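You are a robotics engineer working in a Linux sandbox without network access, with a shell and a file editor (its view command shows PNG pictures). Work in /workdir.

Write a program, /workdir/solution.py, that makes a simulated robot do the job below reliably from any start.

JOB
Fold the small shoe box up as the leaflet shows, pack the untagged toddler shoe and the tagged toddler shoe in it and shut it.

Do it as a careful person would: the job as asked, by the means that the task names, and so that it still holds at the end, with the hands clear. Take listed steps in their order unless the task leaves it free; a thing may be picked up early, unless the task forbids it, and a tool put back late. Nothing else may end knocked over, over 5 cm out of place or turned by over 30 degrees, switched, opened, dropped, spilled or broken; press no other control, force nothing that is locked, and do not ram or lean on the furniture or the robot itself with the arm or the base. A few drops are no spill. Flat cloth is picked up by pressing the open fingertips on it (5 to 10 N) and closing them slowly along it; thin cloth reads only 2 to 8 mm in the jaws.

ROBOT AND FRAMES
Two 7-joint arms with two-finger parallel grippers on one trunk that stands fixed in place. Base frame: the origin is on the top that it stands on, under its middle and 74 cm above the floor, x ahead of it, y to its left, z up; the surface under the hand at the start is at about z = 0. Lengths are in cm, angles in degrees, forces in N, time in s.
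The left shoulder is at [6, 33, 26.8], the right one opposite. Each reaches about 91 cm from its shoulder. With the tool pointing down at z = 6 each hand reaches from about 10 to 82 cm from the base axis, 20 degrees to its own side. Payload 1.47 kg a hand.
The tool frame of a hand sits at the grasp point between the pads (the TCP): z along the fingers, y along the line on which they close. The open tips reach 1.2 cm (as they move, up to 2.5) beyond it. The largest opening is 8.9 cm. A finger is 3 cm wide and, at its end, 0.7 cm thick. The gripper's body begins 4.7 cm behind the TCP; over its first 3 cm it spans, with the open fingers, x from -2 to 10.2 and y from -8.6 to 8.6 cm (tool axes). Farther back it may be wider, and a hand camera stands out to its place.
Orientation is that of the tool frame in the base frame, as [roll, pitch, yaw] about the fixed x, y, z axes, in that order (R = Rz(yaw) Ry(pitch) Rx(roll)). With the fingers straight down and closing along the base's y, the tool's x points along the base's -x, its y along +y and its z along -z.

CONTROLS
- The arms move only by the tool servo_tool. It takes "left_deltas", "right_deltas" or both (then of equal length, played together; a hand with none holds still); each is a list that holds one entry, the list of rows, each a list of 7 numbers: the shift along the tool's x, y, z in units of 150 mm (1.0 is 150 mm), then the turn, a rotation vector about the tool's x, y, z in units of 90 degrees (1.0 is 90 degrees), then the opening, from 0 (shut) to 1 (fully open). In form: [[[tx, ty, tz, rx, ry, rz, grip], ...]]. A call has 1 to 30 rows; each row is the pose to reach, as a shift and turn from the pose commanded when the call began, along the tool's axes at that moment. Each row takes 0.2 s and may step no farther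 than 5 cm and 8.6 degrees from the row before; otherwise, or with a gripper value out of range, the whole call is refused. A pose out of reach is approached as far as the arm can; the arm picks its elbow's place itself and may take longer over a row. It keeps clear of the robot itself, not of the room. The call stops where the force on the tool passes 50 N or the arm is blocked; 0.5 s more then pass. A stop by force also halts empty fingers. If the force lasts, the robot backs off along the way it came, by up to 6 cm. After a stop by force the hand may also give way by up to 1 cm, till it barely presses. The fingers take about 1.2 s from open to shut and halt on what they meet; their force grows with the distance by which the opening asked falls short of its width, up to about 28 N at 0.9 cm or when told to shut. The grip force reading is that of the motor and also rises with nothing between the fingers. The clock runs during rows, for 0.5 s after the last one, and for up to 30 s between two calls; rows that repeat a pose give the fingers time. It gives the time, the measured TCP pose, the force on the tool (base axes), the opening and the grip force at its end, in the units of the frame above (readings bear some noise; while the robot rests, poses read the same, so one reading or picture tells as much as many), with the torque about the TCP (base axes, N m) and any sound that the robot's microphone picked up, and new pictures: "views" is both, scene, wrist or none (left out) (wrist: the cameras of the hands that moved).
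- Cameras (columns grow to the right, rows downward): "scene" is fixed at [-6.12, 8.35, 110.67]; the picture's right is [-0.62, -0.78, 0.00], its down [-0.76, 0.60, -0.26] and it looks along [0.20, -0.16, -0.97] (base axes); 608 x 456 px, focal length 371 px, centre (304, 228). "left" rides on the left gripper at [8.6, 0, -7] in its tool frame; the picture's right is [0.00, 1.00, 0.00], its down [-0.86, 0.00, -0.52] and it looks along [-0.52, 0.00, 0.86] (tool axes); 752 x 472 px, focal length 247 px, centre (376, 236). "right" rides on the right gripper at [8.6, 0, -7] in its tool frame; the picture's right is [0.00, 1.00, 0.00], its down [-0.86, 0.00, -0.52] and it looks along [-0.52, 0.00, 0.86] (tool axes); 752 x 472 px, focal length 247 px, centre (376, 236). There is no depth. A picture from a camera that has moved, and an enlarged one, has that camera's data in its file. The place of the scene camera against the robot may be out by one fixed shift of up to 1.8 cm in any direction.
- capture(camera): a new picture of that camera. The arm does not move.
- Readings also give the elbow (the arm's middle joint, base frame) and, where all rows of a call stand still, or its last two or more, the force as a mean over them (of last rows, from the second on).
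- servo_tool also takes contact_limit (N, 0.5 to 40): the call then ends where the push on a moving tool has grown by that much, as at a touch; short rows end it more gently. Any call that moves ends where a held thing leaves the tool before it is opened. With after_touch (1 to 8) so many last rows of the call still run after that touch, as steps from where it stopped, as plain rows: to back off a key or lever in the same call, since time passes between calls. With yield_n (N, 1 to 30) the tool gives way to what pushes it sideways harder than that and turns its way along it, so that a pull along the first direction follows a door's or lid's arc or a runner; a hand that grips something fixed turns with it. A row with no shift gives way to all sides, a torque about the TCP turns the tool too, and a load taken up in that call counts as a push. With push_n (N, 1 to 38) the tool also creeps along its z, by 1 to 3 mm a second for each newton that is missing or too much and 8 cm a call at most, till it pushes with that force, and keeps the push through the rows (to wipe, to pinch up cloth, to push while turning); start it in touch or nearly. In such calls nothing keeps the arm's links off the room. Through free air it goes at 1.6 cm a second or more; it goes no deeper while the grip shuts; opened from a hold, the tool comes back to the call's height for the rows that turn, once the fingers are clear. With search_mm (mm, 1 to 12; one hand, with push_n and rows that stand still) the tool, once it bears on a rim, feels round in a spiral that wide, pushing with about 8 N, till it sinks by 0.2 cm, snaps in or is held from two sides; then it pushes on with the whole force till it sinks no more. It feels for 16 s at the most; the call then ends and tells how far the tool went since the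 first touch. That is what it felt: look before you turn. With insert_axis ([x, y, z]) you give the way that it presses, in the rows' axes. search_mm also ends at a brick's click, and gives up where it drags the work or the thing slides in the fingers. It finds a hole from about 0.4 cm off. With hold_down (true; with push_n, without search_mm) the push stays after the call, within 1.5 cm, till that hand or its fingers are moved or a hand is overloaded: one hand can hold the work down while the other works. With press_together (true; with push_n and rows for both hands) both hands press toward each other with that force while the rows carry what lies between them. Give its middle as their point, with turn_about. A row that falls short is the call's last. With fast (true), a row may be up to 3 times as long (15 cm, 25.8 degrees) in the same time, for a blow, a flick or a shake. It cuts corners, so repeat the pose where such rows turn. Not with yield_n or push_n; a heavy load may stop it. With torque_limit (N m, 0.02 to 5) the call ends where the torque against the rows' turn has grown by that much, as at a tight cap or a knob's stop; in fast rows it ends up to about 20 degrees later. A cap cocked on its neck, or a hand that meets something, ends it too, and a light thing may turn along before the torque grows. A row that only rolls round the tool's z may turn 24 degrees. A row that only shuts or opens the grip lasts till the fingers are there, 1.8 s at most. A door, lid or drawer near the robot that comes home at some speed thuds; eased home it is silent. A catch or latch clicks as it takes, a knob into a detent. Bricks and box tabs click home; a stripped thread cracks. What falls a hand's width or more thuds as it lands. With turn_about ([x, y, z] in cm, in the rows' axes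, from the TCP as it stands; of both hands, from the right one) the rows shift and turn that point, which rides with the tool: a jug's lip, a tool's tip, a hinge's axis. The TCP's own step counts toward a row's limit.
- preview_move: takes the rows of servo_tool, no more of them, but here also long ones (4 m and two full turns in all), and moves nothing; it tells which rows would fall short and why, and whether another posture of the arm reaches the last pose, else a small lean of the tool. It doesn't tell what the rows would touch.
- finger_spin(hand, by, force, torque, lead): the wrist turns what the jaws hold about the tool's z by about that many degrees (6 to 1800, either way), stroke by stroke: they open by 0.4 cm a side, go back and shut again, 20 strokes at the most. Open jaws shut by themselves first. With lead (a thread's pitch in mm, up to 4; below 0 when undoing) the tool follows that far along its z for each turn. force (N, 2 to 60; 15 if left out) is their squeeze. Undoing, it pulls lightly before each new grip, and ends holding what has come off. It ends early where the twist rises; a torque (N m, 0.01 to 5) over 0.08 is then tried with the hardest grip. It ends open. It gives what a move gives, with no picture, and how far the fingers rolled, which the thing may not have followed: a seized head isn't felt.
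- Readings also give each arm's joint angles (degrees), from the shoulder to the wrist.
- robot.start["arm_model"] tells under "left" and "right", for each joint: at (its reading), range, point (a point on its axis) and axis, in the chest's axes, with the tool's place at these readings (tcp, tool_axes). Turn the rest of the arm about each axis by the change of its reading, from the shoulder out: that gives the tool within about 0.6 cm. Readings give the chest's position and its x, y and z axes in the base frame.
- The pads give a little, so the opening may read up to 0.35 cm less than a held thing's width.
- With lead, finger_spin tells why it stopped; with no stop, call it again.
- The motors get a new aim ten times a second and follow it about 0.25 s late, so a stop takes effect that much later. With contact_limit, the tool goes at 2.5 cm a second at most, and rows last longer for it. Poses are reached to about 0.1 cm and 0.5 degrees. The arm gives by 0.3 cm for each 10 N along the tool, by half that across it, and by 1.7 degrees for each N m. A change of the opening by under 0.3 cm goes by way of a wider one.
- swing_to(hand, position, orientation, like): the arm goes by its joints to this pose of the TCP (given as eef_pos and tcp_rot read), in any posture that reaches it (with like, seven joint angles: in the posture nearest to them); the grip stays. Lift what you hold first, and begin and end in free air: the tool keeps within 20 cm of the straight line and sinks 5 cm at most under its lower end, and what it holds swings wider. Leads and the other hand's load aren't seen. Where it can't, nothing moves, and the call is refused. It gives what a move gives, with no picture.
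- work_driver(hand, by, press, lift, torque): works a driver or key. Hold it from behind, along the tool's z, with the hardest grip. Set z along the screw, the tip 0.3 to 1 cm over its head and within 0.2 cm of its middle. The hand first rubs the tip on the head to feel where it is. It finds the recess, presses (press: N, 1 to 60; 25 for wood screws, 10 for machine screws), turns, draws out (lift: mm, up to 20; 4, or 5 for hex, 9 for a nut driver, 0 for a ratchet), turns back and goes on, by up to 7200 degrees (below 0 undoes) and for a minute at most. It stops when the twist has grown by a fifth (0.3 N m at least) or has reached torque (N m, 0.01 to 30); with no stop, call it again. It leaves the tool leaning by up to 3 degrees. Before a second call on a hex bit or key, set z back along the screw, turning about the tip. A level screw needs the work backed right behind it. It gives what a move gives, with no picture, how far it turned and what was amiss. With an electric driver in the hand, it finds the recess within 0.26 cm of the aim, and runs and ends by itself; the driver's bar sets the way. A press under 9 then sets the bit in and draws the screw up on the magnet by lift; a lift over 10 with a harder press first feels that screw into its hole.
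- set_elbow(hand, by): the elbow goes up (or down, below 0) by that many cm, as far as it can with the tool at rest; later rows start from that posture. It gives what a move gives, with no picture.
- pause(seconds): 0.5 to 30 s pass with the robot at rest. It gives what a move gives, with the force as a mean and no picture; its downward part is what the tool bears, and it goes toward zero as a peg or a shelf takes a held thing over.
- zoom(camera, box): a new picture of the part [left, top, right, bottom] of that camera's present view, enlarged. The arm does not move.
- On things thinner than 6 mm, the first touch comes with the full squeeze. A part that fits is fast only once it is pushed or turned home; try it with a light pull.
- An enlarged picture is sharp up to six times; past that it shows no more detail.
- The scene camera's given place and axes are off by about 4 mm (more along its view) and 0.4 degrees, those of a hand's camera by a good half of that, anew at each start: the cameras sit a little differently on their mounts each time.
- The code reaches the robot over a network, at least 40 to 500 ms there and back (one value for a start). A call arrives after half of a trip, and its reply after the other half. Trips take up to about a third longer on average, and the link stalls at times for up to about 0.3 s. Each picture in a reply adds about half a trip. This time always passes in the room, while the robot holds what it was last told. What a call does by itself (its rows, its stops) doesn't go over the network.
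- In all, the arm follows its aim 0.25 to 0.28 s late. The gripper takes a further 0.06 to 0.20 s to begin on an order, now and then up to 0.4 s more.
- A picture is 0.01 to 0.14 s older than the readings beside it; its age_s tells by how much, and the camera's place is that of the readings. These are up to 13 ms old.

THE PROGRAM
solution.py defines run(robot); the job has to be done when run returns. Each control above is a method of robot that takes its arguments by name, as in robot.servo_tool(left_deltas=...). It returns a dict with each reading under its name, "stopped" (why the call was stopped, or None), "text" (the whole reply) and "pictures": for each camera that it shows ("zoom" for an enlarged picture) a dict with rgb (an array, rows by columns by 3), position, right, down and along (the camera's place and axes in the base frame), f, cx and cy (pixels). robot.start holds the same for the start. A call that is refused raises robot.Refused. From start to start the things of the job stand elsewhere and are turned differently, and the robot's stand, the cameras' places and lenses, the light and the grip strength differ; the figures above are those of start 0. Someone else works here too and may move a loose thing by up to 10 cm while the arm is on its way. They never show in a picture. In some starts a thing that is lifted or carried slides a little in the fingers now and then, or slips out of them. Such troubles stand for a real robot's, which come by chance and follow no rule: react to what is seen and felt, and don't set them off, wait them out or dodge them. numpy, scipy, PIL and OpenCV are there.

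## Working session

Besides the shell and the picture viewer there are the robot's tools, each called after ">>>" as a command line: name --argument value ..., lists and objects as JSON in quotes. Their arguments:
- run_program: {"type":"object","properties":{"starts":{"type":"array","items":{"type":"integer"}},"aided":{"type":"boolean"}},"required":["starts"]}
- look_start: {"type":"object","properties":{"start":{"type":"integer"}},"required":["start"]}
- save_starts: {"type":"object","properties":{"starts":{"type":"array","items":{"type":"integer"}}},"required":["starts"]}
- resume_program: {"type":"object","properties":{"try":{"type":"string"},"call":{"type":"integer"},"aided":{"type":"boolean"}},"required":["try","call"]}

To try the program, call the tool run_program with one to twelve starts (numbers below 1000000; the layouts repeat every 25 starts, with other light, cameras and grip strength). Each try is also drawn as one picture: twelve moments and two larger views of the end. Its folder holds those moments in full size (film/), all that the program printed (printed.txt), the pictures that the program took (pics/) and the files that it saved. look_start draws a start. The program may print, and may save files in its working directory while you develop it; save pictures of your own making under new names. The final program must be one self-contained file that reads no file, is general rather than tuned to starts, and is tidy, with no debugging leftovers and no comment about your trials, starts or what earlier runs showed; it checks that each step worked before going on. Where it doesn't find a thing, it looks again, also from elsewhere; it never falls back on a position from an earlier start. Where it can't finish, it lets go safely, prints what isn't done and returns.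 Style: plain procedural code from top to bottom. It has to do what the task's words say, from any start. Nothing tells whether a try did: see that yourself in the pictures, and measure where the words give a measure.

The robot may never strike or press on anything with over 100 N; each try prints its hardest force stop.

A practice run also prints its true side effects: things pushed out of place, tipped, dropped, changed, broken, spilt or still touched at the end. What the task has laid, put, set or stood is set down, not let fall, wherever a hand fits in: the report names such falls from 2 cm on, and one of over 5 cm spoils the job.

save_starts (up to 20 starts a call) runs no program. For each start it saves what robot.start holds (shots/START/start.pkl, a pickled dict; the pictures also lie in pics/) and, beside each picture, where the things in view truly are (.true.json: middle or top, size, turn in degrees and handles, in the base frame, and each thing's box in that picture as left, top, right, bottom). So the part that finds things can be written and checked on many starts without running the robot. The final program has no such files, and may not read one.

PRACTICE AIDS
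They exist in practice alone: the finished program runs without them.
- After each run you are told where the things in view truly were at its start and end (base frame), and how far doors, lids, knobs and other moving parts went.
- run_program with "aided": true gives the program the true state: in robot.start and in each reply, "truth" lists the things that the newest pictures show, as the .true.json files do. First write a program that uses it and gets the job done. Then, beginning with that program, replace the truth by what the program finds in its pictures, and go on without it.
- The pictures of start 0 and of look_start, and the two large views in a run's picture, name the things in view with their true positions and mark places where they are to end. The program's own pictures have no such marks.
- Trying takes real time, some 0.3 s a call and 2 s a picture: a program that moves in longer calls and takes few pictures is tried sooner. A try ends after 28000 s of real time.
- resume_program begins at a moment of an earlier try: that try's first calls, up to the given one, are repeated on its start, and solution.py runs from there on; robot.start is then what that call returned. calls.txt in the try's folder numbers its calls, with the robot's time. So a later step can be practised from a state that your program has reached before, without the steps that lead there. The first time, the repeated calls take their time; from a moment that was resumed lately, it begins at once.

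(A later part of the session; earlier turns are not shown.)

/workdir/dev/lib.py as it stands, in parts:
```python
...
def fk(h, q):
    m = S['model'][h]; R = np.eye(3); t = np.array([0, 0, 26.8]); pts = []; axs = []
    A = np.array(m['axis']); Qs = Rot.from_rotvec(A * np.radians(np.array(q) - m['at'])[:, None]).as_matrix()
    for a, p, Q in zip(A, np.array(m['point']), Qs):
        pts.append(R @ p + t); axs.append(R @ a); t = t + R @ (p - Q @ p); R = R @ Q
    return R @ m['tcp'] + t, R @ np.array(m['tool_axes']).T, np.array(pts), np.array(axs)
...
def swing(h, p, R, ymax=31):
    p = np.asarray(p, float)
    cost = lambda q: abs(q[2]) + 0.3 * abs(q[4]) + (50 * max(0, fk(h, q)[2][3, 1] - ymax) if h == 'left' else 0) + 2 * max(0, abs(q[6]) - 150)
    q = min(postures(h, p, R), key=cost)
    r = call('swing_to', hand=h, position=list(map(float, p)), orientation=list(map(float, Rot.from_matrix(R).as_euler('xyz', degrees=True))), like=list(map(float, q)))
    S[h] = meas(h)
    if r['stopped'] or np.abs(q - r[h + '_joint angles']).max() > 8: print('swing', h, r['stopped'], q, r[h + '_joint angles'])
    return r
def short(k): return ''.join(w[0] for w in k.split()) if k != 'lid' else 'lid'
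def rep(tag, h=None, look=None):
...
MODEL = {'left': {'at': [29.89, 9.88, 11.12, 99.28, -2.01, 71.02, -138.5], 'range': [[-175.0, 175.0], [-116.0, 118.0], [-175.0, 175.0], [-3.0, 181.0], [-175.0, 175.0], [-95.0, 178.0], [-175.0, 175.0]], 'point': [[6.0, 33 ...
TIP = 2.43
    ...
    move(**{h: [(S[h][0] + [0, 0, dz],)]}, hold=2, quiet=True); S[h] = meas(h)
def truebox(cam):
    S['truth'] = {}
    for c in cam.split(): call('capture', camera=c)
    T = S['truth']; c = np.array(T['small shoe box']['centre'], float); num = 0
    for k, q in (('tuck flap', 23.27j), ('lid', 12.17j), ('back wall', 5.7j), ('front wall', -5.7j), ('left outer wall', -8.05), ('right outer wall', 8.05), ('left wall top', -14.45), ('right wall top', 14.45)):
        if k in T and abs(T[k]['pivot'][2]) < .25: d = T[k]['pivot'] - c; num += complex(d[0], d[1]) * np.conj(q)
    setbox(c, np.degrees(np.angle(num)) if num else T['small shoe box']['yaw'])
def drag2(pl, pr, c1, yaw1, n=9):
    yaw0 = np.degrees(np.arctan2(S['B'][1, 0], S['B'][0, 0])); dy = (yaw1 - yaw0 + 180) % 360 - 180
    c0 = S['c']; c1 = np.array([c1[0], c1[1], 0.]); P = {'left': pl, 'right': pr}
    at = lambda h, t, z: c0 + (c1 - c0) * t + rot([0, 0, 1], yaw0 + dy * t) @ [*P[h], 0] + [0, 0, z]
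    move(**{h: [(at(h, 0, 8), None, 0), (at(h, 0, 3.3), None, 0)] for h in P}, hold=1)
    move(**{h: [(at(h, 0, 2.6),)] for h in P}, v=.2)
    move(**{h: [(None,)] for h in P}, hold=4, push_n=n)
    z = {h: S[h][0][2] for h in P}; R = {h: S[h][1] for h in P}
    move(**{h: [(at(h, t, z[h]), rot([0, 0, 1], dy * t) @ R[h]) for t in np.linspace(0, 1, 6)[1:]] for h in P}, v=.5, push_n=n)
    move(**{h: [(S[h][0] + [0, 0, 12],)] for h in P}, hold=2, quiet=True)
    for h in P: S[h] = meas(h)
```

View /workdir/m.png

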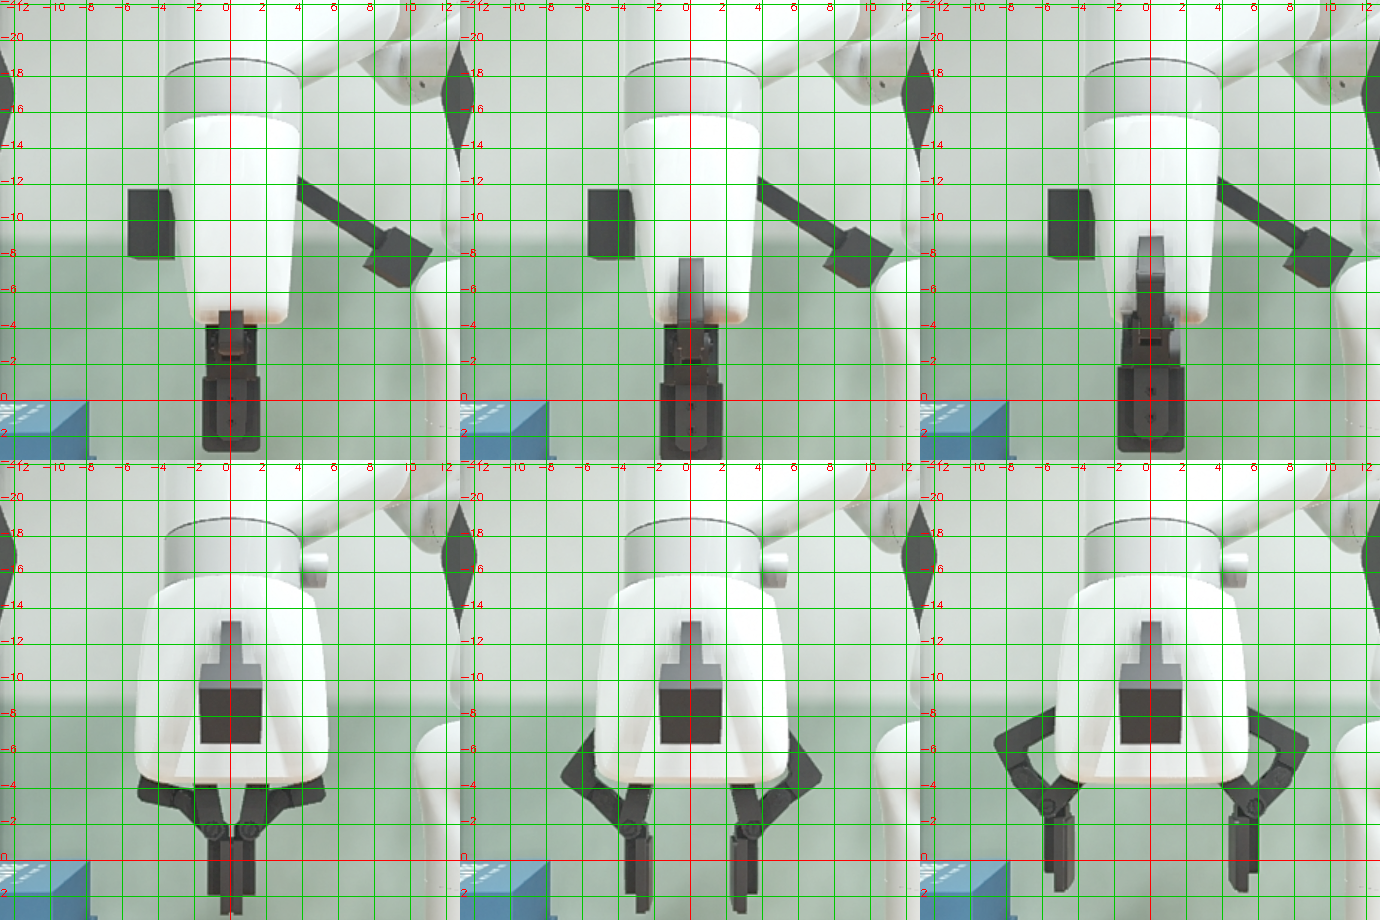

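```bash
cd /workdir
cat dev/e5.py; echo ------; cat dev/e6.py; echo; tail -30 runs/007_start0/printed.txt
```

```text
def run(robot):
    init(robot)
    c=np.array([17.45,-9.62,0]); B=rot([0,0,1],-91.7)
    W=lambda u,v,z: c+B@[u,v,z]
    L=frame([0,0,-1],B@[-1,0,0]); off=np.array([-1.5,0,TIP])
    T=lambda u,z:(tcp(W(u,19,z),L,off),L,0)
    here=lambda:B.T@(meas('left')[0]+meas('left')[1]@off-c)
    print(force('right'))
    move(left=[(W(-15,19,10),frame([0,0,-1],B@[-1,0.3,0])),T(-13.6,3),T(-13.6,.8)],hold=2); print(force('right'),S['r']['left_joint angles'])
    still('right',4,push_n=20,hold_down=True); print(force('right'))
    move(left=[T(-13.6,-.6)],v=.1,contact_limit=1.5)
    z0=here()[2]
    move(left=[T(-13.1,z0-.06),T(-12.4,z0-.06)],v=.15,hold=2); print(here(),B.T@mforce('left'),force('right'))
    Lp=12.45-7.25
    def st(tag):
        s='%s %s F%s'%(tag,here(),B.T@mforce('left'),); rep(s,None,'left')
    for th in (5,12,20,30,40,50):
        move(left=[T(-7.25-Lp*np.cos(np.radians(th)),z0+Lp*np.sin(np.radians(th)))],v=.25,hold=3); st('th%d'%th)
    for u in (-9.5,-8.5,-7.4):
        move(left=[T(u,4.0)],v=.5,hold=3); st('u%.1f'%u)
    move(left=[T(-11.5,4.0)],v=1,hold=3); st('back')
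    call('pause',seconds=10); st('wait')
    for th in (110,130,150):
        move(left=[T(-7.4,4),T(-7.25-4*np.cos(np.radians(th)),4*np.sin(np.radians(th))+.15)],v=.5,hold=3); st('th%d'%th)
        move(left=[T(-7.4,4),T(-10.5,4.0)],v=1,hold=3); st('back')
    call('pause',seconds=20); st('wait')
------
def run(robot):
    init(robot)
    c=np.array([17.45,-9.62,0]); B=rot([0,0,1],-91.7)
    W=lambda u,v,z: c+B@[u,v,z]
    L=frame([0,0,-1],B@[-1,0,0]); off=np.array([-1.5,0,TIP])
    T=lambda u,z:(tcp(W(u,19,z),L,off),L,0)
    here=lambda:B.T@(meas('left')[0]+meas('left')[1]@off-c)
    Rr=frame(B@[-.34,0,-.94],B@[1,0,0])
    move(left=[([40,12,20],None,0.0)],right=[(None,None,0.0)])
    swing('left',W(-15,19,10),L)
    swing('right',[25,-50,20],Rr); swing('right',W(10,16,12),Rr)
    move(right=[(tcp(W(10,17.5,.6),Rr,lowest(Rr)),Rr)])
    move(right=[(tcp(W(10,17.5,-.5),Rr,lowest(Rr)),Rr)],v=.1,contact_limit=2)
    still('right',4,push_n=20,hold_down=True); print(force('right'))
    move(left=[T(-13.6,3),T(-13.6,.5)],hold=1)
    move(left=[T(-13.6,-.6)],v=.1,contact_limit=1.5)
    z0=here()[2]
    move(left=[T(-13.1,z0-.06),T(-12.5,z0-.06)],v=.15,hold=1)
    Lp=12.5-7.25
    def st(tag):
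        s='%s %s F%s'%(tag,here()[[0,2]],(B.T@mforce('left'))[[0,2]]); rep(s,None,'left')
    P=lambda r,th:T(-7.25-r*np.cos(np.radians(th)),.1+r*np.sin(np.radians(th)))
    move(left=[P(Lp+.15*min(th,40)/40,th) for th in range(5,41,5)]+[P(5.0,45)],v=.25,hold=3); st('th45')
    for th in (65,90,120,150,172):
        move(left=[P(4.5,a) for a in range(45,th,10)]+[P(4.5,th)],v=.6,hold=6); st('th%d'%th)
        move(left=[P(4.5,a) for a in range(th,49,-10)]+[T(-13.3,3.4)],v=1.2,hold=3); st('back')
        if th in (90,150): call('pause',seconds=20); st('wait')
        move(left=[T(-13.3,.3),P(4.5,8),P(4.5,25),P(4.5,40)],v=1)

[-3.8 -2.5 15.5]
[-2.7 -1.9 17.2] [30.6, 12.3, 11.2, 139.9, -4.7, 28.3, 134.1]
[-5.1 -3.6 21.5]
[-12.87  19.02   0.02] [-7.86 -1.08  5.33] [-5.1 -3.2 19.9]
  6  30.1 th5 [-12.86  19.06   0.3 ] F[-5.81  0.8   0.04] box[17.5, -9.6, 0.1] -92.0 t0 llw=3
  8  32.1 th12 [-12.8   19.06   0.91] F[-5.21  0.89  0.01] box[17.5, -9.6, 0.1] -92.0 t0 llw=9
 10  34.1 th20 [-12.61  19.07   1.71] F[-6.16  1.02  0.63] box[17.5, -9.6, 0.1] -92.0 t0 llw=18
 12  36.4 th30 [-12.27  19.08   2.53] F[-8.48  0.03  2.96] box[17.5, -9.6, 0.1] -92.0 t0 llw=27
 14  38.7 th40 [-11.56  19.06   3.47] F[-7.24  0.38  4.95] box[17.5, -9.6, 0.1] -92.0 t0 llw=41
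 16  40.9 th50 [-10.83  19.06   4.18] F[-6.84 -0.33  7.13] box[17.5, -9.6, 0.1] -92.0 t0 llw=51
 18  42.8 u-9.5 [-9.58 18.97  3.97] F[-0.79  0.15  0.17] box[17.5, -9.6, 0.1] -92.0 t0 llw=67
 20  44.9 u-8.5 [-8.61 18.93  4.  ] F[-0.86 -0.29  0.09] box[17.5, -9.6, 0.1] -92.0 t0 llw=77
 22  46.9 u-7.4 [-7.5  18.95  4.02] F[-0.49  0.39 -0.11] box[17.5, -9.6, 0.1] -92.0 t0 llw=89
 24  49.3 back [-11.52  18.97   4.09] F[ 0.13 -0.24 -0.19] box[17.5, -9.6, 0.1] -92.0 t0 llw=45
 26  60.0 wait [-11.52  18.97   4.08] F[0.01 0.   0.01] box[17.5, -9.6, 0.1] -92.0 t0 llw=45
  ! 27 left  err 1.52 1.8 [36.7  -3.67  7.59] [-4.1 -7.  17. ] left joints allow a turn about the tool's z of: [350.0, -40.0]
 28  64.1 th110 [-4.96 19.08  5.2 ] F[ 6.61 -4.57 17.05] box[17.6, -9.5, 0.1] -92.0 t0 llw=114
  ! 29 left stopped in row 5 (left hand): the force on the tool passed its limit at 53 N (the readings are from after the  err 3.13 0.8 [36.69 -1.02  7.77] [-0.1  0.4 -1.2] 
 30  65.9 back [-7.65 18.97  5.35] F[ 6.61 -4.57 17.05] box[17.6, -9.5, 0.1] -92.0 t0 llw=60
 32  69.1 th130 [-4.62 19.2   3.42] F[ 0.3  -0.01  0.18] box[17.6, -9.5, 0.1] -92.0 t0 llw=51
 34  71.9 back [-10.38  19.12   4.22] F[ 0.09 -0.09  0.09] box[17.6, -9.5, 0.1] -92.0 t0 llw=46
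 36  76.6 th150 [-3.68 19.15  2.41] F[ 0.09  0.06 -0.22] box[17.6, -9.5, 0.1] -92.0 t0 llw=46
 38  79.8 back [-10.36  19.18   4.19] F[0.17 0.18 0.24] box[17.6, -9.5, 0.1] -92.0 t0 llw=46
 40 100.5 wait [-10.36  19.18   4.18] F[-0.17  0.02  0.33] box[17.6, -9.5, 0.1] -92.0 t0 llw=45
```

```bash
cd /workdir/dev; cat > lib2.py <<'E'
import numpy as np, cv2, json, pickle
from scipy.spatial.transform import Rotation as Rot
np.set_printoptions(precision=2, suppress=True, linewidth=200)
S = {}
HANDS = ('left', 'right'); TIP = 2.43; Z = np.array([0., 0, 1])
def A(*v): return np.array(v, float)
def unit(v):
    v = np.asarray(v, float); return v / np.linalg.norm(v)
def rot(axis, deg): return Rot.from_rotvec(unit(axis) * np.radians(deg)).as_matrix()
def cos(a): return np.cos(np.radians(a))
def sin(a): return np.sin(np.radians(a))
def frame(z, x):
    z = unit(z); x = np.asarray(x, float); x = unit(x - z * (x @ z))
    return np.column_stack([x, np.cross(z, x), z])
def other(h): return HANDS[h == 'left']
def meas(h):
    r = S['r']
    return np.array(r[h + '_eef_pos'], float), Rot.from_euler('xyz', r[h + '_tcp_rot'], degrees=True).as_matrix()
def force(h): return np.array(S['r'].get(h + '_mean force', S['r'][h + '_wrist_force']), float)
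def init(robot):
    S['robot'] = robot; S['r'] = robot.start; S['truth'] = {}; S['n'] = 0
    for h in HANDS:
        S[h] = meas(h); S[h + 'g'] = min(1.0, robot.start[h + '_width'] / 8.88) * (robot.start[h + '_width'] > .3)
    note(robot.start); S['model'] = robot.start.get('arm_model') or MODEL
def note(r):
    for o in r.get('truth', []) or []:
        S['truth'][o['name'].replace('small shoe box ', '')] = o
def call(name, **kw):
    r = getattr(S['robot'], name)(**kw); S['n'] += 1
    if 'left_eef_pos' in r: S['r'] = r
    note(r)
    with open('log.jsonl', 'a') as f: f.write(json.dumps({'n': S['n'], 'name': name, 'kw': kw, 'r': {k: v for k, v in r.items() if k not in ('pictures',)}}, default=lambda o: np.asarray(o).tolist()) + '\n')
    return r
def turn(Ra, Rb): return Rot.from_matrix(Ra.T @ Rb).as_rotvec()
def move(v=4.0, w=8.0, views='none', hold=0, sync=False, **kw):
    paths = {h: kw.pop(h) for h in HANDS if h in kw}
    cur = {h: (*S[h], S[h + 'g']) for h in paths}; seq = {h: [] for h in paths}
    for i in range(max(map(len, paths.values()))):
        nxt = {h: [c if q is None else q for c, q in zip(cur[h], tuple(p[min(i, len(p) - 1)]) + (None, None))] for h, p in paths.items()}
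        n = max(1, int(np.ceil(max(max(np.linalg.norm(nxt[h][0] - cur[h][0]) / v, np.degrees(np.linalg.norm(turn(cur[h][1], nxt[h][1]))) / w) for h in paths))))
        for h in paths:
            a, b = cur[h], nxt[h]; d = turn(a[1], b[1])
            seq[h] += [(a[0] + (b[0] - a[0]) * k / n, a[1] @ Rot.from_rotvec(d * k / n).as_matrix(), a[2] + (b[2] - a[2]) * k / n) for k in range(1, n + 1)]
        cur = nxt
    for h in paths: seq[h] += [seq[h][-1]] * hold
    N = len(seq[h])
    for i in range(0, N, 30):
        rows = {h + '_deltas': [[[*map(float, S[h][1].T @ (p - S[h][0]) / 15), *map(float, turn(S[h][1], R) / (np.pi / 2)), float(np.clip(g, 0, 1))] for p, R, g in seq[h][i:i + 30]]] for h in paths}
        r = call('servo_tool', views=views if i + 30 >= N else 'none', **rows, **kw)
        bad = False
        for h in paths:
            p, R, g = seq[h][min(i + 29, N - 1)]; S[h] = (p, R); S[h + 'g'] = g
            m = meas(h); e = np.linalg.norm(m[0] - p); a = np.degrees(np.linalg.norm(turn(m[1], R)))
            off = bool(r['stopped']) or e > 1.0 or a > 4
            if off or 'push_n' in kw or (sync and i + 30 >= N): S[h] = m
            if (off or 'out of reach' in r['text']) and not ('contact_limit' in kw and 'changed by' in (r['stopped'] or '')):
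                print('  !', S['n'], h, (r['stopped'] or '')[:90], 'err %.2f %.1f' % (e, a), m[0], force(h), ' '.join(l[-110:] for l in r['text'].split('\n') if 'out of reach' in l))
            bad = bad or off
        if bad: break
    return r
def go(h, *path, **kw): return move(**{h: list(path)}, **kw)
def campose(pos, target, up):
    al = unit(np.asarray(target, float) - pos); dn = -np.asarray(up, float); dn = unit(dn - al * (dn @ al)); rt = np.cross(dn, al)
    C = np.column_stack([[0, 1, 0], [-0.856, 0, -0.517], [-0.517, 0, 0.856]])
    R = Rot.from_matrix(np.column_stack([rt, dn, al]) @ C.T).as_matrix()
    return np.asarray(pos, float) - R @ [8.5, 0, -7], R
E
python3 - <<'E'
s=open('/workdir/dev/lib.py').read()
i=s.index('def fk('); j=s.index('def short(')
m=s[s.index('MODEL = '):].split('\n')[0]
open('/workdir/dev/lib2.py','a').write(s[i:j]+m+'\n'+s[s.index('def truebox'):s.index('def drag2')])
E
cat >> lib2.py <<'E'
def setbox(c, yaw): S['c'], S['yaw'], S['B'] = A(c[0], c[1], 0), yaw, rot(Z, yaw)
def at(pt, R, g=0, off=(0, 0, TIP)):
    return S['c'] + S['B'] @ (np.asarray(pt, float) - R @ np.asarray(off, float)), S['B'] @ R, g
def here(h, off=(0, 0, TIP)):
    p, R = meas(h); return S['B'].T @ (p + R @ np.asarray(off, float) - S['c'])
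def short(k): return ''.join(w[0] for w in k.split()) if k != 'lid' else 'lid'
def rep(tag, h=None, look=None, off=(0, 0, TIP)):
    s = '%3d %s' % (S['n'], tag)
    if h: s += ' p%s F%s w%.2f' % (here(h, off).round(2), (S['B'].T @ force(h)).round(1), S['r'][h + '_width'])
    if look:
        S['truth'] = {}
        for c in look.split(): call('capture', camera=c)
        b = S['truth'].get('small shoe box', {})
        s += ' box%s %s t%s ' % (b.get('centre'), b.get('yaw'), b.get('tilt')) + ' '.join('%s=%.0f' % (short(k), o['now']) for k, o in sorted(S['truth'].items()) if abs(o.get('now', 0)) > 0.9)
    print(s.replace('  ', ' '))
def travel(h, p, R, g=None, z=16):
    """up, across (turning the way that the wrist allows), down"""
    p0, R0 = S[h]; zz = max(z, p0[2], p[2]); s = 1 if h == 'left' else -1
    def roll(p, R):
        x = (Rot.align_vectors([-Z], [R[:, 2]])[0].as_matrix() @ R)[:, 0]; az = np.degrees(np.arctan2(p[1] - 33 * s, p[0] - 6))
        return az + (np.degrees(np.arctan2(x[1], x[0])) - az + 180) % 360 - 180
    a, b = roll(p0, R0), roll(p, R); F = lambda t: frame(-Z, [cos(t), sin(t), 0])
    ta, tb = Rot.from_matrix(R0 @ F(a).T).as_rotvec(), Rot.from_matrix(R @ F(b).T).as_rotvec()
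    n = int(abs(b - a) // 60) + 1
    path = [(A(*p0[:2], zz),)] + [(A(*(p0 + (p - p0) * t)[:2], zz), Rot.from_rotvec(ta + (tb - ta) * t).as_matrix() @ F(a + (b - a) * t), g) for t in np.arange(1, n + 1) / n] + [(p, R, g)]
    return go(h, *path, hold=1, sync=True)
def lowest(R): return A(-1.5 * np.sign(round(R[2, 0], 3)), -0.7 * np.sign(round(R[2, 1], 3)), TIP)
def touch(h, d, limit, v=.12):
    r = go(h, (S[h][0] + d,), v=v, contact_limit=limit)
    return bool(r['stopped'])
def hold(h, u, v, R, depth=.5, z=16):
    travel(h, *at((u, v, .8), R, 0, lowest(R)), z=z)
    touch(h, -1.4 * Z, 2)
    go(h, (S[h][0] - depth * Z,), v=.25, hold=2)
def lift(h, dz=4): go(h, (S[h][0] + dz * Z,), hold=1, sync=True)
def fold(h, H, d, L, roll=1, top=168, r=4.3, tag=''):
    d = A(*d, 0); H = A(*H, 0); R = frame(-Z, roll * d); off = A(-1.5 * roll, 0, TIP)
    P = lambda r, z: at(H + d * r + Z * z, R, 0, off)
    travel(h, *P(L + .9, .6))
    touch(h, -1.2 * Z, 1.5, .1); z0 = here(h, off)[2]
    go(h, P(L + .9, z0 - .03), hold=1)
    ok = touch(h, S['B'] @ d * -1.8, 4, .1); L1 = (here(h, off) - H) @ d
    rep('edge%s %s z0=%.2f L=%.2f' % (tag, ok, z0, L1), h, off=off)
    Q = lambda r, a: P(r * cos(a), z0 + r * sin(a))
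    go(h, Q(L1 - .4, 0), *[Q(L1 - .4 + a / 250, a) for a in range(5, 41, 5)], v=.25, hold=2); rep('  40', h, off=off)
    go(h, Q(L1 - .7, 45), *[Q(r, a) for a in np.linspace(50, top, 12)], v=.8, hold=1); rep('  top', h, off=off)
    go(h, Q(r, 140), Q(r + .3, 110), Q(r + 1.5, 70), P(2, 9), v=1.5, hold=1, sync=True)
E
cat > mk.sh <<'E'
#!/bin/bash
cd /workdir/dev; cat lib2.py "$@" > /workdir/solution.py; python3 -m py_compile /workdir/solution.py
E
cat > e11.py <<'E'
def run(robot):
    init(robot); truebox('scene'); print(S['c'],S['yaw'])
    go('left',(A(40,12,20),None,0))
    swing('left',*at((-15,19,10),frame(-Z,[-1,0,0]))[:2])
    go('right',(A(25,-55,20),None,0))
    Rr=frame([-.3,0,-.95],[1,0,0])
    hold('right',6,17,Rr); rep('hold','right')
    fold('left',(-7.25,19),(-1,0),5.7); rep('wing',None,'scene')
    lift('right',12)
    R=frame(-Z,[0,1,0])
    travel('left',*at((-6.8,18.5,8),R,.5)); go('left',at((-6.8,18.5,2.2),R,.5),hold=1); go('left',at((-6.9,18.5,2.2),R,0),hold=3); rep('pinch','left')
    c0,y0=S['c'],S['yaw']; path=[]
    for t in np.linspace(0,1,5):
        setbox(c0+(A(26,0,0)-c0)*t,y0+(-90-y0)*t); path.append(at((-6.9,18.5,2.4),R,0))
    go('left',*path,v=1.5,hold=2); rep('drag','left')
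    go('left',(None,None,.4)); lift('left',10); truebox('scene'); print(S['c'],S['yaw']); rep('after',None,'scene')
    hold('left',-5,13.5,frame([.2,.25,-.95],[-1,0,0])); rep('hold','left')
    fold('right',(2,23.3),(0,1),6.1,roll=-1); rep('tuck',None,'scene')
    fold('right',(7.25,19),(1,0),5.7); rep('wing',None,'scene')
    lift('right',8); lift('left',10); rep('end',None,'scene')
E
./mk.sh e11.py
```

```text
(no output)
```

>>> run_program --starts '[0]' --aided true

```text
start 0: the program ran to its end; ended at 126 s after 48 calls; force stops 0; side effects: none; picture: runs/017_start0/film.png
truly, at the start (base frame, cm): small shoe box middle [17.5, -9.6, 0.1], turned -92.0 degrees; untagged toddler shoe middle [7.9, 19.0, 2.6], turned 142.0 degrees; small shoe box inside top [17.9, -9.7, 0.2], turned -92.0 degrees; tagged toddler shoe middle [21.3, -38.2, 2.6], turned 142.0 degrees; small shoe box tuck flap middle [43.6, -10.4, 0.1], turned to -0.0 degrees (shut 90.0, open 0.0); small shoe box left lid wing middle [35.5, -0.5, 0.1], turned to 0.0 degrees (shut 90.0, open 0.0); small shoe box lid middle [35.2, -10.1, 0.1], turned to -0.0 degrees (shut 90.0, open 0.0); small shoe box left back ear middle [26.5, 0.5, 0.1], turned to 0.0 degrees (shut 90.0, open 0.0); small shoe box back wall middle [26.4, -9.9, 0.1], turned to -0.0 degrees (shut 90.0, open 0.0); small shoe box right lid wing middle [35.0, -19.8, 0.1], turned to 0.0 degrees (shut 90.0, open 0.0); heel light middle [15.5, -94.0, 0.9], turned -95.0 degrees; packed blue carton middle [54.7, 31.5, 11.0], turned -92.0 degrees; cell lid middle [22.5, -94.0, 0.5], turned -90.0 degrees; shank middle [5.5, -99.0, 0.5], turned -98.0 degrees; small shoe box right back ear middle [25.9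, -20.3, 0.1], turned to 0.0 degrees (shut 90.0, open 0.0); small shoe box left outer wall middle [17.8, 1.6, 0.1], turned to -0.0 degrees (shut 90.0, open 0.0)
truly, at the end (base frame, cm): small shoe box middle [16.5, -9.0, 0.1], turned -93.0 degrees; untagged toddler shoe middle [7.9, 19.0, 2.6], turned 142.0 degrees; small shoe box inside top [16.9, -9.0, 0.2], turned -93.0 degrees; tagged toddler shoe middle [21.3, -38.2, 2.6], turned 142.0 degrees; small shoe box lid middle [34.2, -9.9, 0.1], turned to 0.0 degrees (shut 90.0, open 0.0); small shoe box back wall middle [25.4, -9.4, 0.1], turned to -0.0 degrees (shut 90.0, open 0.0); small shoe box left lid wing middle [34.8, -0.2, 0.1], turned to 0.1 degrees (shut 90.0, open 0.0); small shoe box left back ear middle [25.8, 0.9, 0.1], turned to 0.1 degrees (shut 90.0, open 0.0); small shoe box tuck flap middle [42.6, -10.3, 0.1], turned to 0.8 degrees (shut 90.0, open 0.0); small shoe box right lid wing middle [33.8, -19.5, 0.1], turned to 0.2 degrees (shut 90.0, open 0.0); small shoe box right back ear middle [24.7, -19.8, 0.1], turned to 0.1 degrees (shut 90.0, open 0.0); small shoe box left outer wall middle [17.1, 2.3, 0.1], turned to 0.0 degrees (shut 90.0, open 0.0); small shoe box left wall top middle [17.3, 5.7, 0.1], turned to 0.0 degrees (shut 90.0, open 0.0); small shoe box left inner wall middle [17.4, 9.1, 0.1], turned to -0.0 degrees (shut 90.0, open 0.0); small shoe box right outer wall middle [15.9, -20.3, 0.1], turned to -0.0 degrees (shut 90.0, open 0.0); box leaflet middle [49.1, -41.5, 13.3], turned -98.0 degrees
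truly, parts that move: small shoe box tuck flap turns from 90 (shut) to 0 (open) degrees: -0 at the start, -0 to 0.8 on the way, 0.8 at the end; small shoe box left lid wing turns from 90 (shut) to 0 (open) degrees: 0 at the start, 0 to 0.1 on the way, 0.1 at the end; small shoe box lid turns from 90 (shut) to 0 (open) degrees: -0 at the start, -0 to -0 on the way, 0 at the end; small shoe box left back ear turns from 90 (shut) to 0 (open) degrees: 0 at the start, 0 to 0.1 on the way, 0.1 at the end; small shoe box back wall turns from 90 (shut) to 0 (open) degrees: -0 at the start, -0.1 to -0 on the way, -0 at the end; small shoe box right lid wing turns from 90 (shut) to 0 (open) degrees: 0 at the start, 0 to 0.3 on the way, 0.2 at the end; small shoe box right back ear turns from 90 (shut) to 0 (open) degrees: 0 at the start, 0 to 0.1 on the way, 0.1 at the end; small shoe box left outer wall turns from 90 (shut) to 0 (open) degrees: -0 at the start, -0 to -0 on the way, 0 at the end
[17.5 -9.6  0. ] -91.74659014240048
swing left None [ 42.32  -0.91   0.   136.6   -0.01  44.3  130.57] [34.1, -0.9, 8.2, 136.6, 0.4, 44.2, 130.4]
 7 hold p[ 4.59 17.02 0.59] F[ 1. -4.3 13.1] w0.00
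 11 edge True z0=0.00 L=6.52 p[-13.77 19.02  0.01] F[0.3 0.1 0.7] w0.00
 12  40 p[-12.16 19.02  3.93] F[-0.1 0.1 -0.1] w0.00
 13  top p[-3.11 19.02 0.86] F[-0.4 0.3 -0.6] w0.00
 14 wing box[17.5, -9.7, 0.1] -92.0 t0 
 19 pinch p[-6.93 18.48 2.11] F[-0.  0.1 -0.2] w0.00
 20 drag p[-6.96 18.51 2.53] F[-0.3 0.2 -0.1] w0.00
[17.5 -9.6  0. ] -91.69320350590752
 23 after box[17.5, -9.6, 0.1] -92.0 t0 
 27 hold p[-3.37 14.12 0.48] F[-2. -0.6 7.4] w0.00
 32 edge False z0=0.00 L=5.23 p[ 2.04 28.53 0.06] F[ 0.9 3. -0.4] w0.00
 33  40 p[ 2.03 27.16 3.21] F[-0.2 -0.3 -0. ] w0.00
 34  top p[ 2.23 19.08 0.82] F[1.1 0.3 0. ] w0.00
 35 tuck box[16.5, -9.0, 0.1] -93.0 t0 
 41 edge True z0=-0.00 L=6.40 p[13.65 19.06 0.02] F[-0.  0.2 0.1] w0.00
 42  40 p[12.13 18.89 3.89] F[ 0.5 0.1 -0.2] w0.00
 43  top p[ 3.07 18.92 0.81] F[ 0.2 -1.1 0.4] w0.00
 44 wing box[16.5, -9.0, 0.1] -93.0 t0 
 47 end box[16.5, -9.0, 0.1] -93.0 t0
```

```bash
cd /workdir/dev; python3 - <<'E'
s=open('lib2.py').read()
i=s.index('def hold(h')
s=s[:i]+'''def hold(h, u, v, R, n=16, z=16):
    travel(h, *at((u, v, .8), R, 0, lowest(R)), z=z)
    touch(h, -1.4 * Z, 2)
    for k in range(3):
        miss = n - force(h)[2]
        if miss > 2: go(h, (S[h][0] - miss / 28 * Z,), v=.25, hold=2)
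def lift(h, dz=4): go(h, (S[h][0] + dz * Z,), hold=1, sync=True)
def catch(h, P, d, L):
    """P(r, z): pose with the finger's face r from the crease; returns the radius that presses on the edge"""
    travel(h, *P(L + .8, .6))
    touch(h, -1.2 * Z, 1.5, .1); z0 = (S[h][0] - P(L + .8, 0)[0])[2]
    r = L - .5
    for k in range(4):
        go(h, P(r + .9, z0), P(r + .5, z0 - .06), P(r, z0 - .06), P(r, z0 + .45), v=.15, hold=3)
        f = force(h) @ (S['B'] @ d); print('   catch r=%.2f z0=%.2f f=%.1f' % (r, z0, f), force(other(h)))
        if f > 2.5: return r + (f - 5.5) / 15, z0
        go(h, P(r + .9, z0 + .4), P(r + .6, z0), v=.4); r -= .35
def fold(h, H, d, L, roll=1, top=168, r=4.3):
    d = A(*d, 0); H = A(*H, 0); R = frame(-Z, roll * d); off = A(-1.5 * roll, 0, TIP)
    P = lambda r, z: at(H + d * r + Z * z, R, 0, off)
    L1, z0 = catch(h, P, d, L)
    Q = lambda r, a: P(r * cos(a), z0 + r * sin(a))
    go(h, *[Q(L1 + a / 250, a) for a in range(10, 41, 5)], v=.25, hold=2); rep('  40', h, off=off)
    go(h, Q(L1 - .3, 45), *[Q(r, a) for a in np.linspace(50, top, 12)], v=.8, hold=1); rep('  top', h, off=off)
    go(h, Q(r, 140), Q(r + .3, 110), Q(r + 1.5, 70), P(2, 9), v=1.5, hold=1, sync=True)
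'''
open('lib2.py','w').write(s)
E
./mk.sh e11.py; cat > ../sh.sh <<'E'
#!/bin/bash
# film frames of newest run -> m.png ; args: frame numbers
d=$(ls -d /workdir/runs/* | tail -1); ls $d/film | tr '\n' ' '
E
chmod +x ../sh.sh; ../sh.sh
```

```text
00_0s.png 01_8s.png 02_20s.png 03_40s.png 04_52s.png 05_55s.png 06_70s.png 07_85s.png 08_93s.png 09_114s.png 10_123s.png 11_126s.png 
```

>>> run_program --starts '[0]' --aided true

```text
start 0: the program crashed; ended at 44 s after 17 calls; force stops 0; side effects: baby box lid is still touched; picture: runs/018_start0/film.png
truly, at the start (base frame, cm): small shoe box middle [17.5, -9.6, 0.1], turned -92.0 degrees; untagged toddler shoe middle [7.9, 19.0, 2.6], turned 142.0 degrees; small shoe box inside top [17.9, -9.7, 0.2], turned -92.0 degrees; tagged toddler shoe middle [21.3, -38.2, 2.6], turned 142.0 degrees; small shoe box tuck flap middle [43.6, -10.4, 0.1], turned to -0.0 degrees (shut 90.0, open 0.0); small shoe box left lid wing middle [35.5, -0.5, 0.1], turned to 0.0 degrees (shut 90.0, open 0.0); small shoe box lid middle [35.2, -10.1, 0.1], turned to -0.0 degrees (shut 90.0, open 0.0); small shoe box left back ear middle [26.5, 0.5, 0.1], turned to 0.0 degrees (shut 90.0, open 0.0); small shoe box back wall middle [26.4, -9.9, 0.1], turned to -0.0 degrees (shut 90.0, open 0.0); small shoe box right lid wing middle [35.0, -19.8, 0.1], turned to 0.0 degrees (shut 90.0, open 0.0); heel light middle [15.5, -94.0, 0.9], turned -95.0 degrees; packed blue carton middle [54.7, 31.5, 11.0], turned -92.0 degrees; cell lid middle [22.5, -94.0, 0.5], turned -90.0 degrees; shank middle [5.5, -99.0, 0.5], turned -98.0 degrees; small shoe box right back ear middle [25.9, -20.3, 0.1], turned to 0.0 degrees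 (shut 90.0, open 0.0); small shoe box left outer wall middle [17.8, 1.6, 0.1], turned to -0.0 degrees (shut 90.0, open 0.0)
truly, at the end (base frame, cm): small shoe box middle [17.3, -10.8, 0.1], turned -93.0 degrees; untagged toddler shoe middle [7.9, 19.0, 2.6], turned 142.0 degrees; small shoe box inside top [17.7, -10.8, 0.2], turned -93.0 degrees; tagged toddler shoe middle [21.3, -38.2, 2.6], turned 142.0 degrees; small shoe box lid middle [35.0, -11.6, 0.1], turned to 0.0 degrees (shut 90.0, open 0.0); small shoe box left lid wing middle [35.6, -1.9, 0.1], turned to 0.8 degrees (shut 90.0, open 0.0); small shoe box right lid wing middle [34.7, -21.2, 0.1], turned to 0.4 degrees (shut 90.0, open 0.0); small shoe box back wall middle [26.2, -11.2, 0.1], turned to -0.0 degrees (shut 90.0, open 0.0); small shoe box tuck flap middle [43.5, -11.9, 0.1], turned to 0.1 degrees (shut 90.0, open 0.0); small shoe box right back ear middle [25.6, -21.5, 0.1], turned to 0.2 degrees (shut 90.0, open 0.0); small shoe box left back ear middle [26.5, -0.8, 0.1], turned to 0.0 degrees (shut 90.0, open 0.0); small shoe box right outer wall middle [16.8, -22.1, 0.1], turned to 0.0 degrees (shut 90.0, open 0.0); small shoe box left wall top middle [18.0, 3.9, 0.1], turned to -0.0 degrees (shut 90.0, open 0.0); small shoe box left inner wall middle [18.1, 7.3, 0.1], turned to -0.0 degrees (shut 90.0, open 0.0); small shoe box left outer wall middle [17.8, 0.5, 0.1], turned to 0.0 degrees (shut 90.0, open 0.0); small shoe box right wall top middle [16.7, -25.5, 0.1], turned to -0.0 degrees (shut 90.0, open 0.0)
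truly, parts that move: small shoe box tuck flap turns from 90 (shut) to 0 (open) degrees: -0 at the start, -0 to 0.1 on the way, 0.1 at the end; small shoe box left lid wing turns from 90 (shut) to 0 (open) degrees: 0 at the start, 0 to 4.9 on the way, 0.8 at the end; small shoe box lid turns from 90 (shut) to 0 (open) degrees: -0 at the start, -0 to 0.1 on the way, 0 at the end; small shoe box left back ear turns from 90 (shut) to 0 (open) degrees: 0 at the start, 0 to 0 on the way, 0 at the end; small shoe box back wall turns from 90 (shut) to 0 (open) degrees: -0 at the start, -0.1 to -0 on the way, -0 at the end; small shoe box right lid wing turns from 90 (shut) to 0 (open) degrees: 0 at the start, 0 to 0.4 on the way, 0.4 at the end; small shoe box right back ear turns from 90 (shut) to 0 (open) degrees: 0 at the start, 0 to 0.2 on the way, 0.2 at the end; small shoe box left outer wall turns from 90 (shut) to 0 (open) degrees: -0 at the start, -0 to -0 on the way, 0 at the end
[17.5 -9.6  0. ] -91.74659014240048
swing left None [ 42.32  -0.91   0.   136.6   -0.01  44.3  130.57] [33.8, -0.8, 8.6, 136.5, 0.0, 44.4, 130.5]
 7 hold p[ 4.58 16.99 0.58] F[ 1.6 -6.4 17. ] w0.00
   catch r=5.20 z0=0.03 f=2.1 [ 0.18 -1.21  2.24]
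   catch r=4.85 z0=0.03 f=1.2 [-0.18 -1.02  1.87]
   catch r=4.50 z0=0.03 f=1.4 [-0.11 -1.45  2.1 ]
   catch r=4.15 z0=0.03 f=0.8 [-0.18 -1.36  2.09]
Traceback (most recent call last):
  File "solution.py", line 173, in run
    fold('left',(-7.25,19),(-1,0),5.7); rep('wing',None,'scene')
    ~~~~^^^^^^^^^^^^^^^^^^^^^^^^^^^^^^
  File "solution.py", line 161, in fold
    L1, z0 = catch(h, P, d, L)
    ^^^^^^
TypeError: cannot unpack non-iterable NoneType object
```

```bash
cd /workdir; cat > lg.py <<'E'
import json,sys,glob,numpy as np
np.set_printoptions(precision=2,suppress=True,linewidth=200)
d=sorted(glob.glob('/workdir/runs/*'))[-1]
a,b=int(sys.argv[1]),int(sys.argv[2]); hs=sys.argv[3:] or ['left','right']
for l in map(json.loads,open(d+'/log.jsonl')):
    r=l['r']
    if a<=l['n']<=b and 'left_eef_pos' in r:
        print(l['n'],r['t'],''.join(k[0] for k in l['kw'] if 'delt' in k),*[('%s %s F%s w%s'%(r[h+'_eef_pos'],r[h+'_tcp_rot'],r.get(h+'_mean force',r[h+'_wrist_force']),r[h+'_width'])).replace(',','') for h in hs],(r['stopped'] or '')[:30])
E
python3 lg.py 4 14
```

```text
4 10.2 r [36.93 4.81 12.4] [-180.0 -0.2 88.1] F[0.7 0.1 0.0] w0.0 [24.9 -55.05 19.97] [179.8 0.0 -179.8] F[0.4 0.4 0.1] w0.0 
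5 14.7 r [36.93 4.8 12.4] [-180.0 -0.2 88.1] F[-0.1 0.9 0.3] w0.0 [34.25 -15.35 3.46] [179.8 17.4 -91.7] F[0.6 0.1 0.6] w0.0 
6 16.6 r [36.93 4.8 12.39] [-180.0 -0.2 88.1] F[0.4 0.4 0.2] w0.0 [34.29 -15.43 2.97] [179.8 17.3 -91.8] F[0.4 -0.2 0.1] w0.0 stopped in row 6 (right hand):
7 18.2 r [36.93 4.8 12.4] [-180.0 -0.2 88.1] F[0.18 -0.01 0.49] w0.0 [34.32 -15.42 2.9] [180.0 17.3 -91.7] F[-6.4 -1.44 16.98] w0.0 
8 20.2 l [37.0 5.22 3.3] [-180.0 -0.2 88.1] F[-0.7 0.3 0.0] w0.0 [34.33 -15.42 2.9] [180.0 17.3 -91.7] F[-6.7 -1.5 17.4] w0.0 
9 22.6 l [36.97 5.1 2.46] [-180.0 -0.1 88.1] F[-0.1 -0.4 0.5] w0.0 [34.34 -15.43 2.95] [180.0 17.3 -91.7] F[-0.6 -0.1 2.3] w0.0 stopped in row 9 (left hand): 
10 26.7 l [36.9 3.67 2.85] [179.9 0.1 88.2] F[0.14 2.1 0.14] w0.0 [34.33 -15.45 2.95] [-180.0 17.2 -91.7] F[0.18 -1.21 2.24] w0.0 
11 28.3 l [36.97 4.29 2.48] [179.9 0.2 88.2] F[0.2 -0.3 0.4] w0.0 [34.33 -15.43 2.95] [-180.0 17.2 -91.7] F[-0.4 -0.4 1.1] w0.0 
12 31.9 l [36.93 3.41 2.81] [179.9 0.1 88.2] F[0.09 1.19 -0.08] w0.0 [34.34 -15.44 2.95] [-180.0 17.2 -91.7] F[-0.18 -1.02 1.87] w0.0 
13 33.6 l [36.91 3.9 2.43] [-180.0 0.1 88.2] F[0.1 0.2 0.7] w0.0 [34.34 -15.43 2.95] [-180.0 17.2 -91.7] F[-0.3 -0.1 1.7] w0.0 
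14 37.2 l [36.95 3.03 2.87] [179.9 0.1 88.2] F[-0.29 1.36 -0.25] w0.0 [34.33 -15.44 2.95] [-180.0 17.2 -91.7] F[-0.11 -1.45 2.1] w0.0 
```

```bash
cd /workdir/dev; python3 - <<'E'
s=open('lib2.py').read()
s=s.replace('''    touch(h, -1.4 * Z, 2)
    for k in range(3):
''','''    go(h, at((u, v, 0), R, 0, lowest(R)), v=.25, hold=2)
    for k in range(3):
''').replace('''    touch(h, -1.2 * Z, 1.5, .1); z0 = (S[h][0] - P(L + .8, 0)[0])[2]
''','''    go(h, P(L + .6, .2), v=.2, hold=1, sync=True); z0 = 0.0
''').replace("go(h, P(r + .9, z0), P(r + .5, z0 - .06)","go(h, P(r + .9, z0 - .02), P(r + .5, z0 - .06)")
open('lib2.py','w').write(s)
E
./mk.sh e11.py
```

```text
(no output)
```

>>> run_program --starts '[0]' --aided true

```text
start 0: the program ran to its end; ended at 128 s after 49 calls; force stops 0; side effects: none; picture: runs/019_start0/film.png
truly, at the start (base frame, cm): small shoe box middle [17.5, -9.6, 0.1], turned -92.0 degrees; untagged toddler shoe middle [7.9, 19.0, 2.6], turned 142.0 degrees; small shoe box inside top [17.9, -9.7, 0.2], turned -92.0 degrees; tagged toddler shoe middle [21.3, -38.2, 2.6], turned 142.0 degrees; small shoe box tuck flap middle [43.6, -10.4, 0.1], turned to -0.0 degrees (shut 90.0, open 0.0); small shoe box left lid wing middle [35.5, -0.5, 0.1], turned to 0.0 degrees (shut 90.0, open 0.0); small shoe box lid middle [35.2, -10.1, 0.1], turned to -0.0 degrees (shut 90.0, open 0.0); small shoe box left back ear middle [26.5, 0.5, 0.1], turned to 0.0 degrees (shut 90.0, open 0.0); small shoe box back wall middle [26.4, -9.9, 0.1], turned to -0.0 degrees (shut 90.0, open 0.0); small shoe box right lid wing middle [35.0, -19.8, 0.1], turned to 0.0 degrees (shut 90.0, open 0.0); heel light middle [15.5, -94.0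, 0.9], turned -95.0 degrees; packed blue carton middle [54.7, 31.5, 11.0], turned -92.0 degrees; cell lid middle [22.5, -94.0, 0.5], turned -90.0 degrees; shank middle [5.5, -99.0, 0.5], turned -98.0 degrees; small shoe box right back ear middle [25.9, -20.3, 0.1], turned to 0.0 degrees (shut 90.0, open 0.0); small shoe box left outer wall middle [17.8, 1.6, 0.1], turned to -0.0 degrees (shut 90.0, open 0.0)
truly, at the end (base frame, cm): small shoe box middle [26.0, -0.1, 0.1], turned -91.0 degrees; untagged toddler shoe middle [7.9, 19.0, 2.6], turned 142.0 degrees; small shoe box inside top [26.4, -0.1, 0.2], turned -91.0 degrees; tagged toddler shoe middle [21.3, -38.2, 2.6], turned 142.0 degrees; small shoe box left lid wing middle [43.9, 6.9, 2.5], turned to 88.5 degrees (shut 90.0, open 0.0); small shoe box lid middle [43.7, -0.4, 0.1], turned to 0.0 degrees (shut 90.0, open 0.0); small shoe box back wall middle [34.9, -0.3, 0.1], turned to -0.0 degrees (shut 90.0, open 0.0); small shoe box tuck flap middle [49.3, -0.5, 3.0], turned to 88.7 degrees (shut 90.0, open 0.0); small shoe box left back ear middle [34.9, 10.1, 0.1], turned to 0.2 degrees (shut 90.0, open 0.0); small shoe box right lid wing middle [43.7, -7.7, 2.5], turned to 88.8 degrees (shut 90.0, open 0.0); small shoe box right back ear middle [34.6, -10.6, 0.1], turned to 0.6 degrees (shut 90.0, open 0.0); small shoe box left outer wall middle [26.2, 11.2, 0.1], turned to 0.0 degrees (shut 90.0, open 0.0); small shoe box left wall top middle [26.2, 14.6, 0.1], turned to -0.0 degrees (shut 90.0, open 0.0); small shoe box left inner wall middle [26.3, 18.0, 0.1], turned to -0.0 degrees (shut 90.0, open 0.0); small shoe box right outer wall middle [25.8, -11.4, 0.1], turned to 0.3 degrees (shut 90.0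, open 0.0); small shoe box front wall middle [17.1, 0.0, 0.1], turned to 0.0 degrees (shut 90.0, open 0.0)
truly, parts that move: small shoe box tuck flap turns from 90 (shut) to 0 (open) degrees: -0 at the start, -0 to 171.5 on the way, 88.7 at the end; small shoe box left lid wing turns from 90 (shut) to 0 (open) degrees: 0 at the start, 0 to 171 on the way, 88.5 at the end; small shoe box lid turns from 90 (shut) to 0 (open) degrees: -0 at the start, -0.5 to 0.1 on the way, 0 at the end; small shoe box left back ear turns from 90 (shut) to 0 (open) degrees: 0 at the start, 0 to 0.2 on the way, 0.2 at the end; small shoe box back wall turns from 90 (shut) to 0 (open) degrees: -0 at the start, -0.1 to 0.4 on the way, -0 at the end; small shoe box right lid wing turns from 90 (shut) to 0 (open) degrees: 0 at the start, 0 to 172 on the way, 88.8 at the end; small shoe box right back ear turns from 90 (shut) to 0 (open) degrees: 0 at the start, 0 to 0.7 on the way, 0.6 at the end; small shoe box left outer wall turns from 90 (shut) to 0 (open) degrees: -0 at the start, -0 to -0 on the way, 0 at the end
[17.5 -9.6  0. ] -91.74659014240048
 7 hold p[ 4.66 16.97 0.59] F[ 1.5 -5.6 16.7] w0.01
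   catch r=5.20 z0=0.00 f=6.5 [-5.22 -1.29 17.72]
 11  40 p[-11.68 19.11  3.45] F[-7.  1.4 3.9] w0.00
 12  top p[-3.03 19.01 0.87] F[-0.1 1.2 0.5] w0.00
 13 wing box[17.5, -9.7, 0.1] -91.0 t0 llw=89
 18 pinch p[-6.86 18.44 2.17] F[-0.4 -0.3 -0.1] w0.22
 19 drag p[-6.86 18.57 2.49] F[-0.2 0.5 -0.2] w0.22
[26.1 -0.4  0. ] -90.0
 22 after box[26.1, -0.4, 0.1] -90.0 t0 llw=89
 28 hold p[-3.53 14.34 0.49] F[-2.1 -4.6 14.8] w0.01
   catch r=5.60 z0=0.00 f=2.3 [-4.17  1.37 15.08]
   catch r=5.25 z0=0.00 f=4.8 [-4.82  1.63 15.38]
 35  40 p[ 2.22 27.83 3.45] F[1. 3.7 0.8] w0.01
 36  top p[ 1.88 19.21 0.77] F[-0.2 -0.3 1.3] w0.01
 37 tuck box[26.0, -0.1, 0.1] -91.0 t0 llw=88 tf=89
   catch r=5.20 z0=0.00 f=7.4 [-3.56  1.88 14.75]
 43  40 p[11.69 18.92 3.49] F[ 4.1 -0.2 2.3] w0.01
 44  top p[ 3.09 18.88 0.8 ] F[0.5 0.1 1. ] w0.01
 45 wing box[26.1, -0.1, 0.1] -91.0 t0 llw=88 rlw=89 tf=89
 48 end box[26.0, -0.1, 0.1] -91.0 t0 llw=88 rlw=89 tf=89
```

```bash
cd /workdir/dev
cat > e12.py <<'E'
def run(robot):
    init(robot); setbox((26.0,-.1),-90.7)
    hold('left',-11.5,-3,frame([.25,0,-.95],[-1,0,0])); rep('hold','left')
    def G(th,ph,g,back=0):
        Q=rot([1,0,0],ph); R=frame([0,-sin(33),-cos(33)],[0,1,0])
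        p=A(7.2,5.7+6.47*cos(th),.09+6.47*sin(th))+Q@(A(0,4.8,2.0)-back*R[:,2])
        return at(p,Q@R,g)
    travel('right',*G(0,0,.3,6)); go('right',G(0,0,.3),v=1.5,hold=1,sync=True); go('right',G(0,0,0),hold=3); rep('pinch','right')
    t0=0
    for th in (30,60,90,120,145,165):
        go('right',*[G(t,t*70/165,0) for t in np.linspace(t0,th,5)[1:]],v=.8,w=4,hold=2); t0=th
        rep('th%d'%th,'right','scene')
        if np.linalg.norm(force('right'))>20: break
    go('right',(None,),hold=8)
    go('right',*[G(t,t*70/165-(165-t)*.1,0) for t in np.linspace(th,92,8)[1:]],v=.8,w=4,hold=2); rep('back','right','scene')
    go('right',(None,None,.4),hold=3); go('right',(S['right'][0]-S['right'][1][:,2]*8,),hold=2); rep('free','right','scene')
    lift('left',8); rep('free',None,'scene')
E
./mk.sh e12.py
```

```text
(no output)
```

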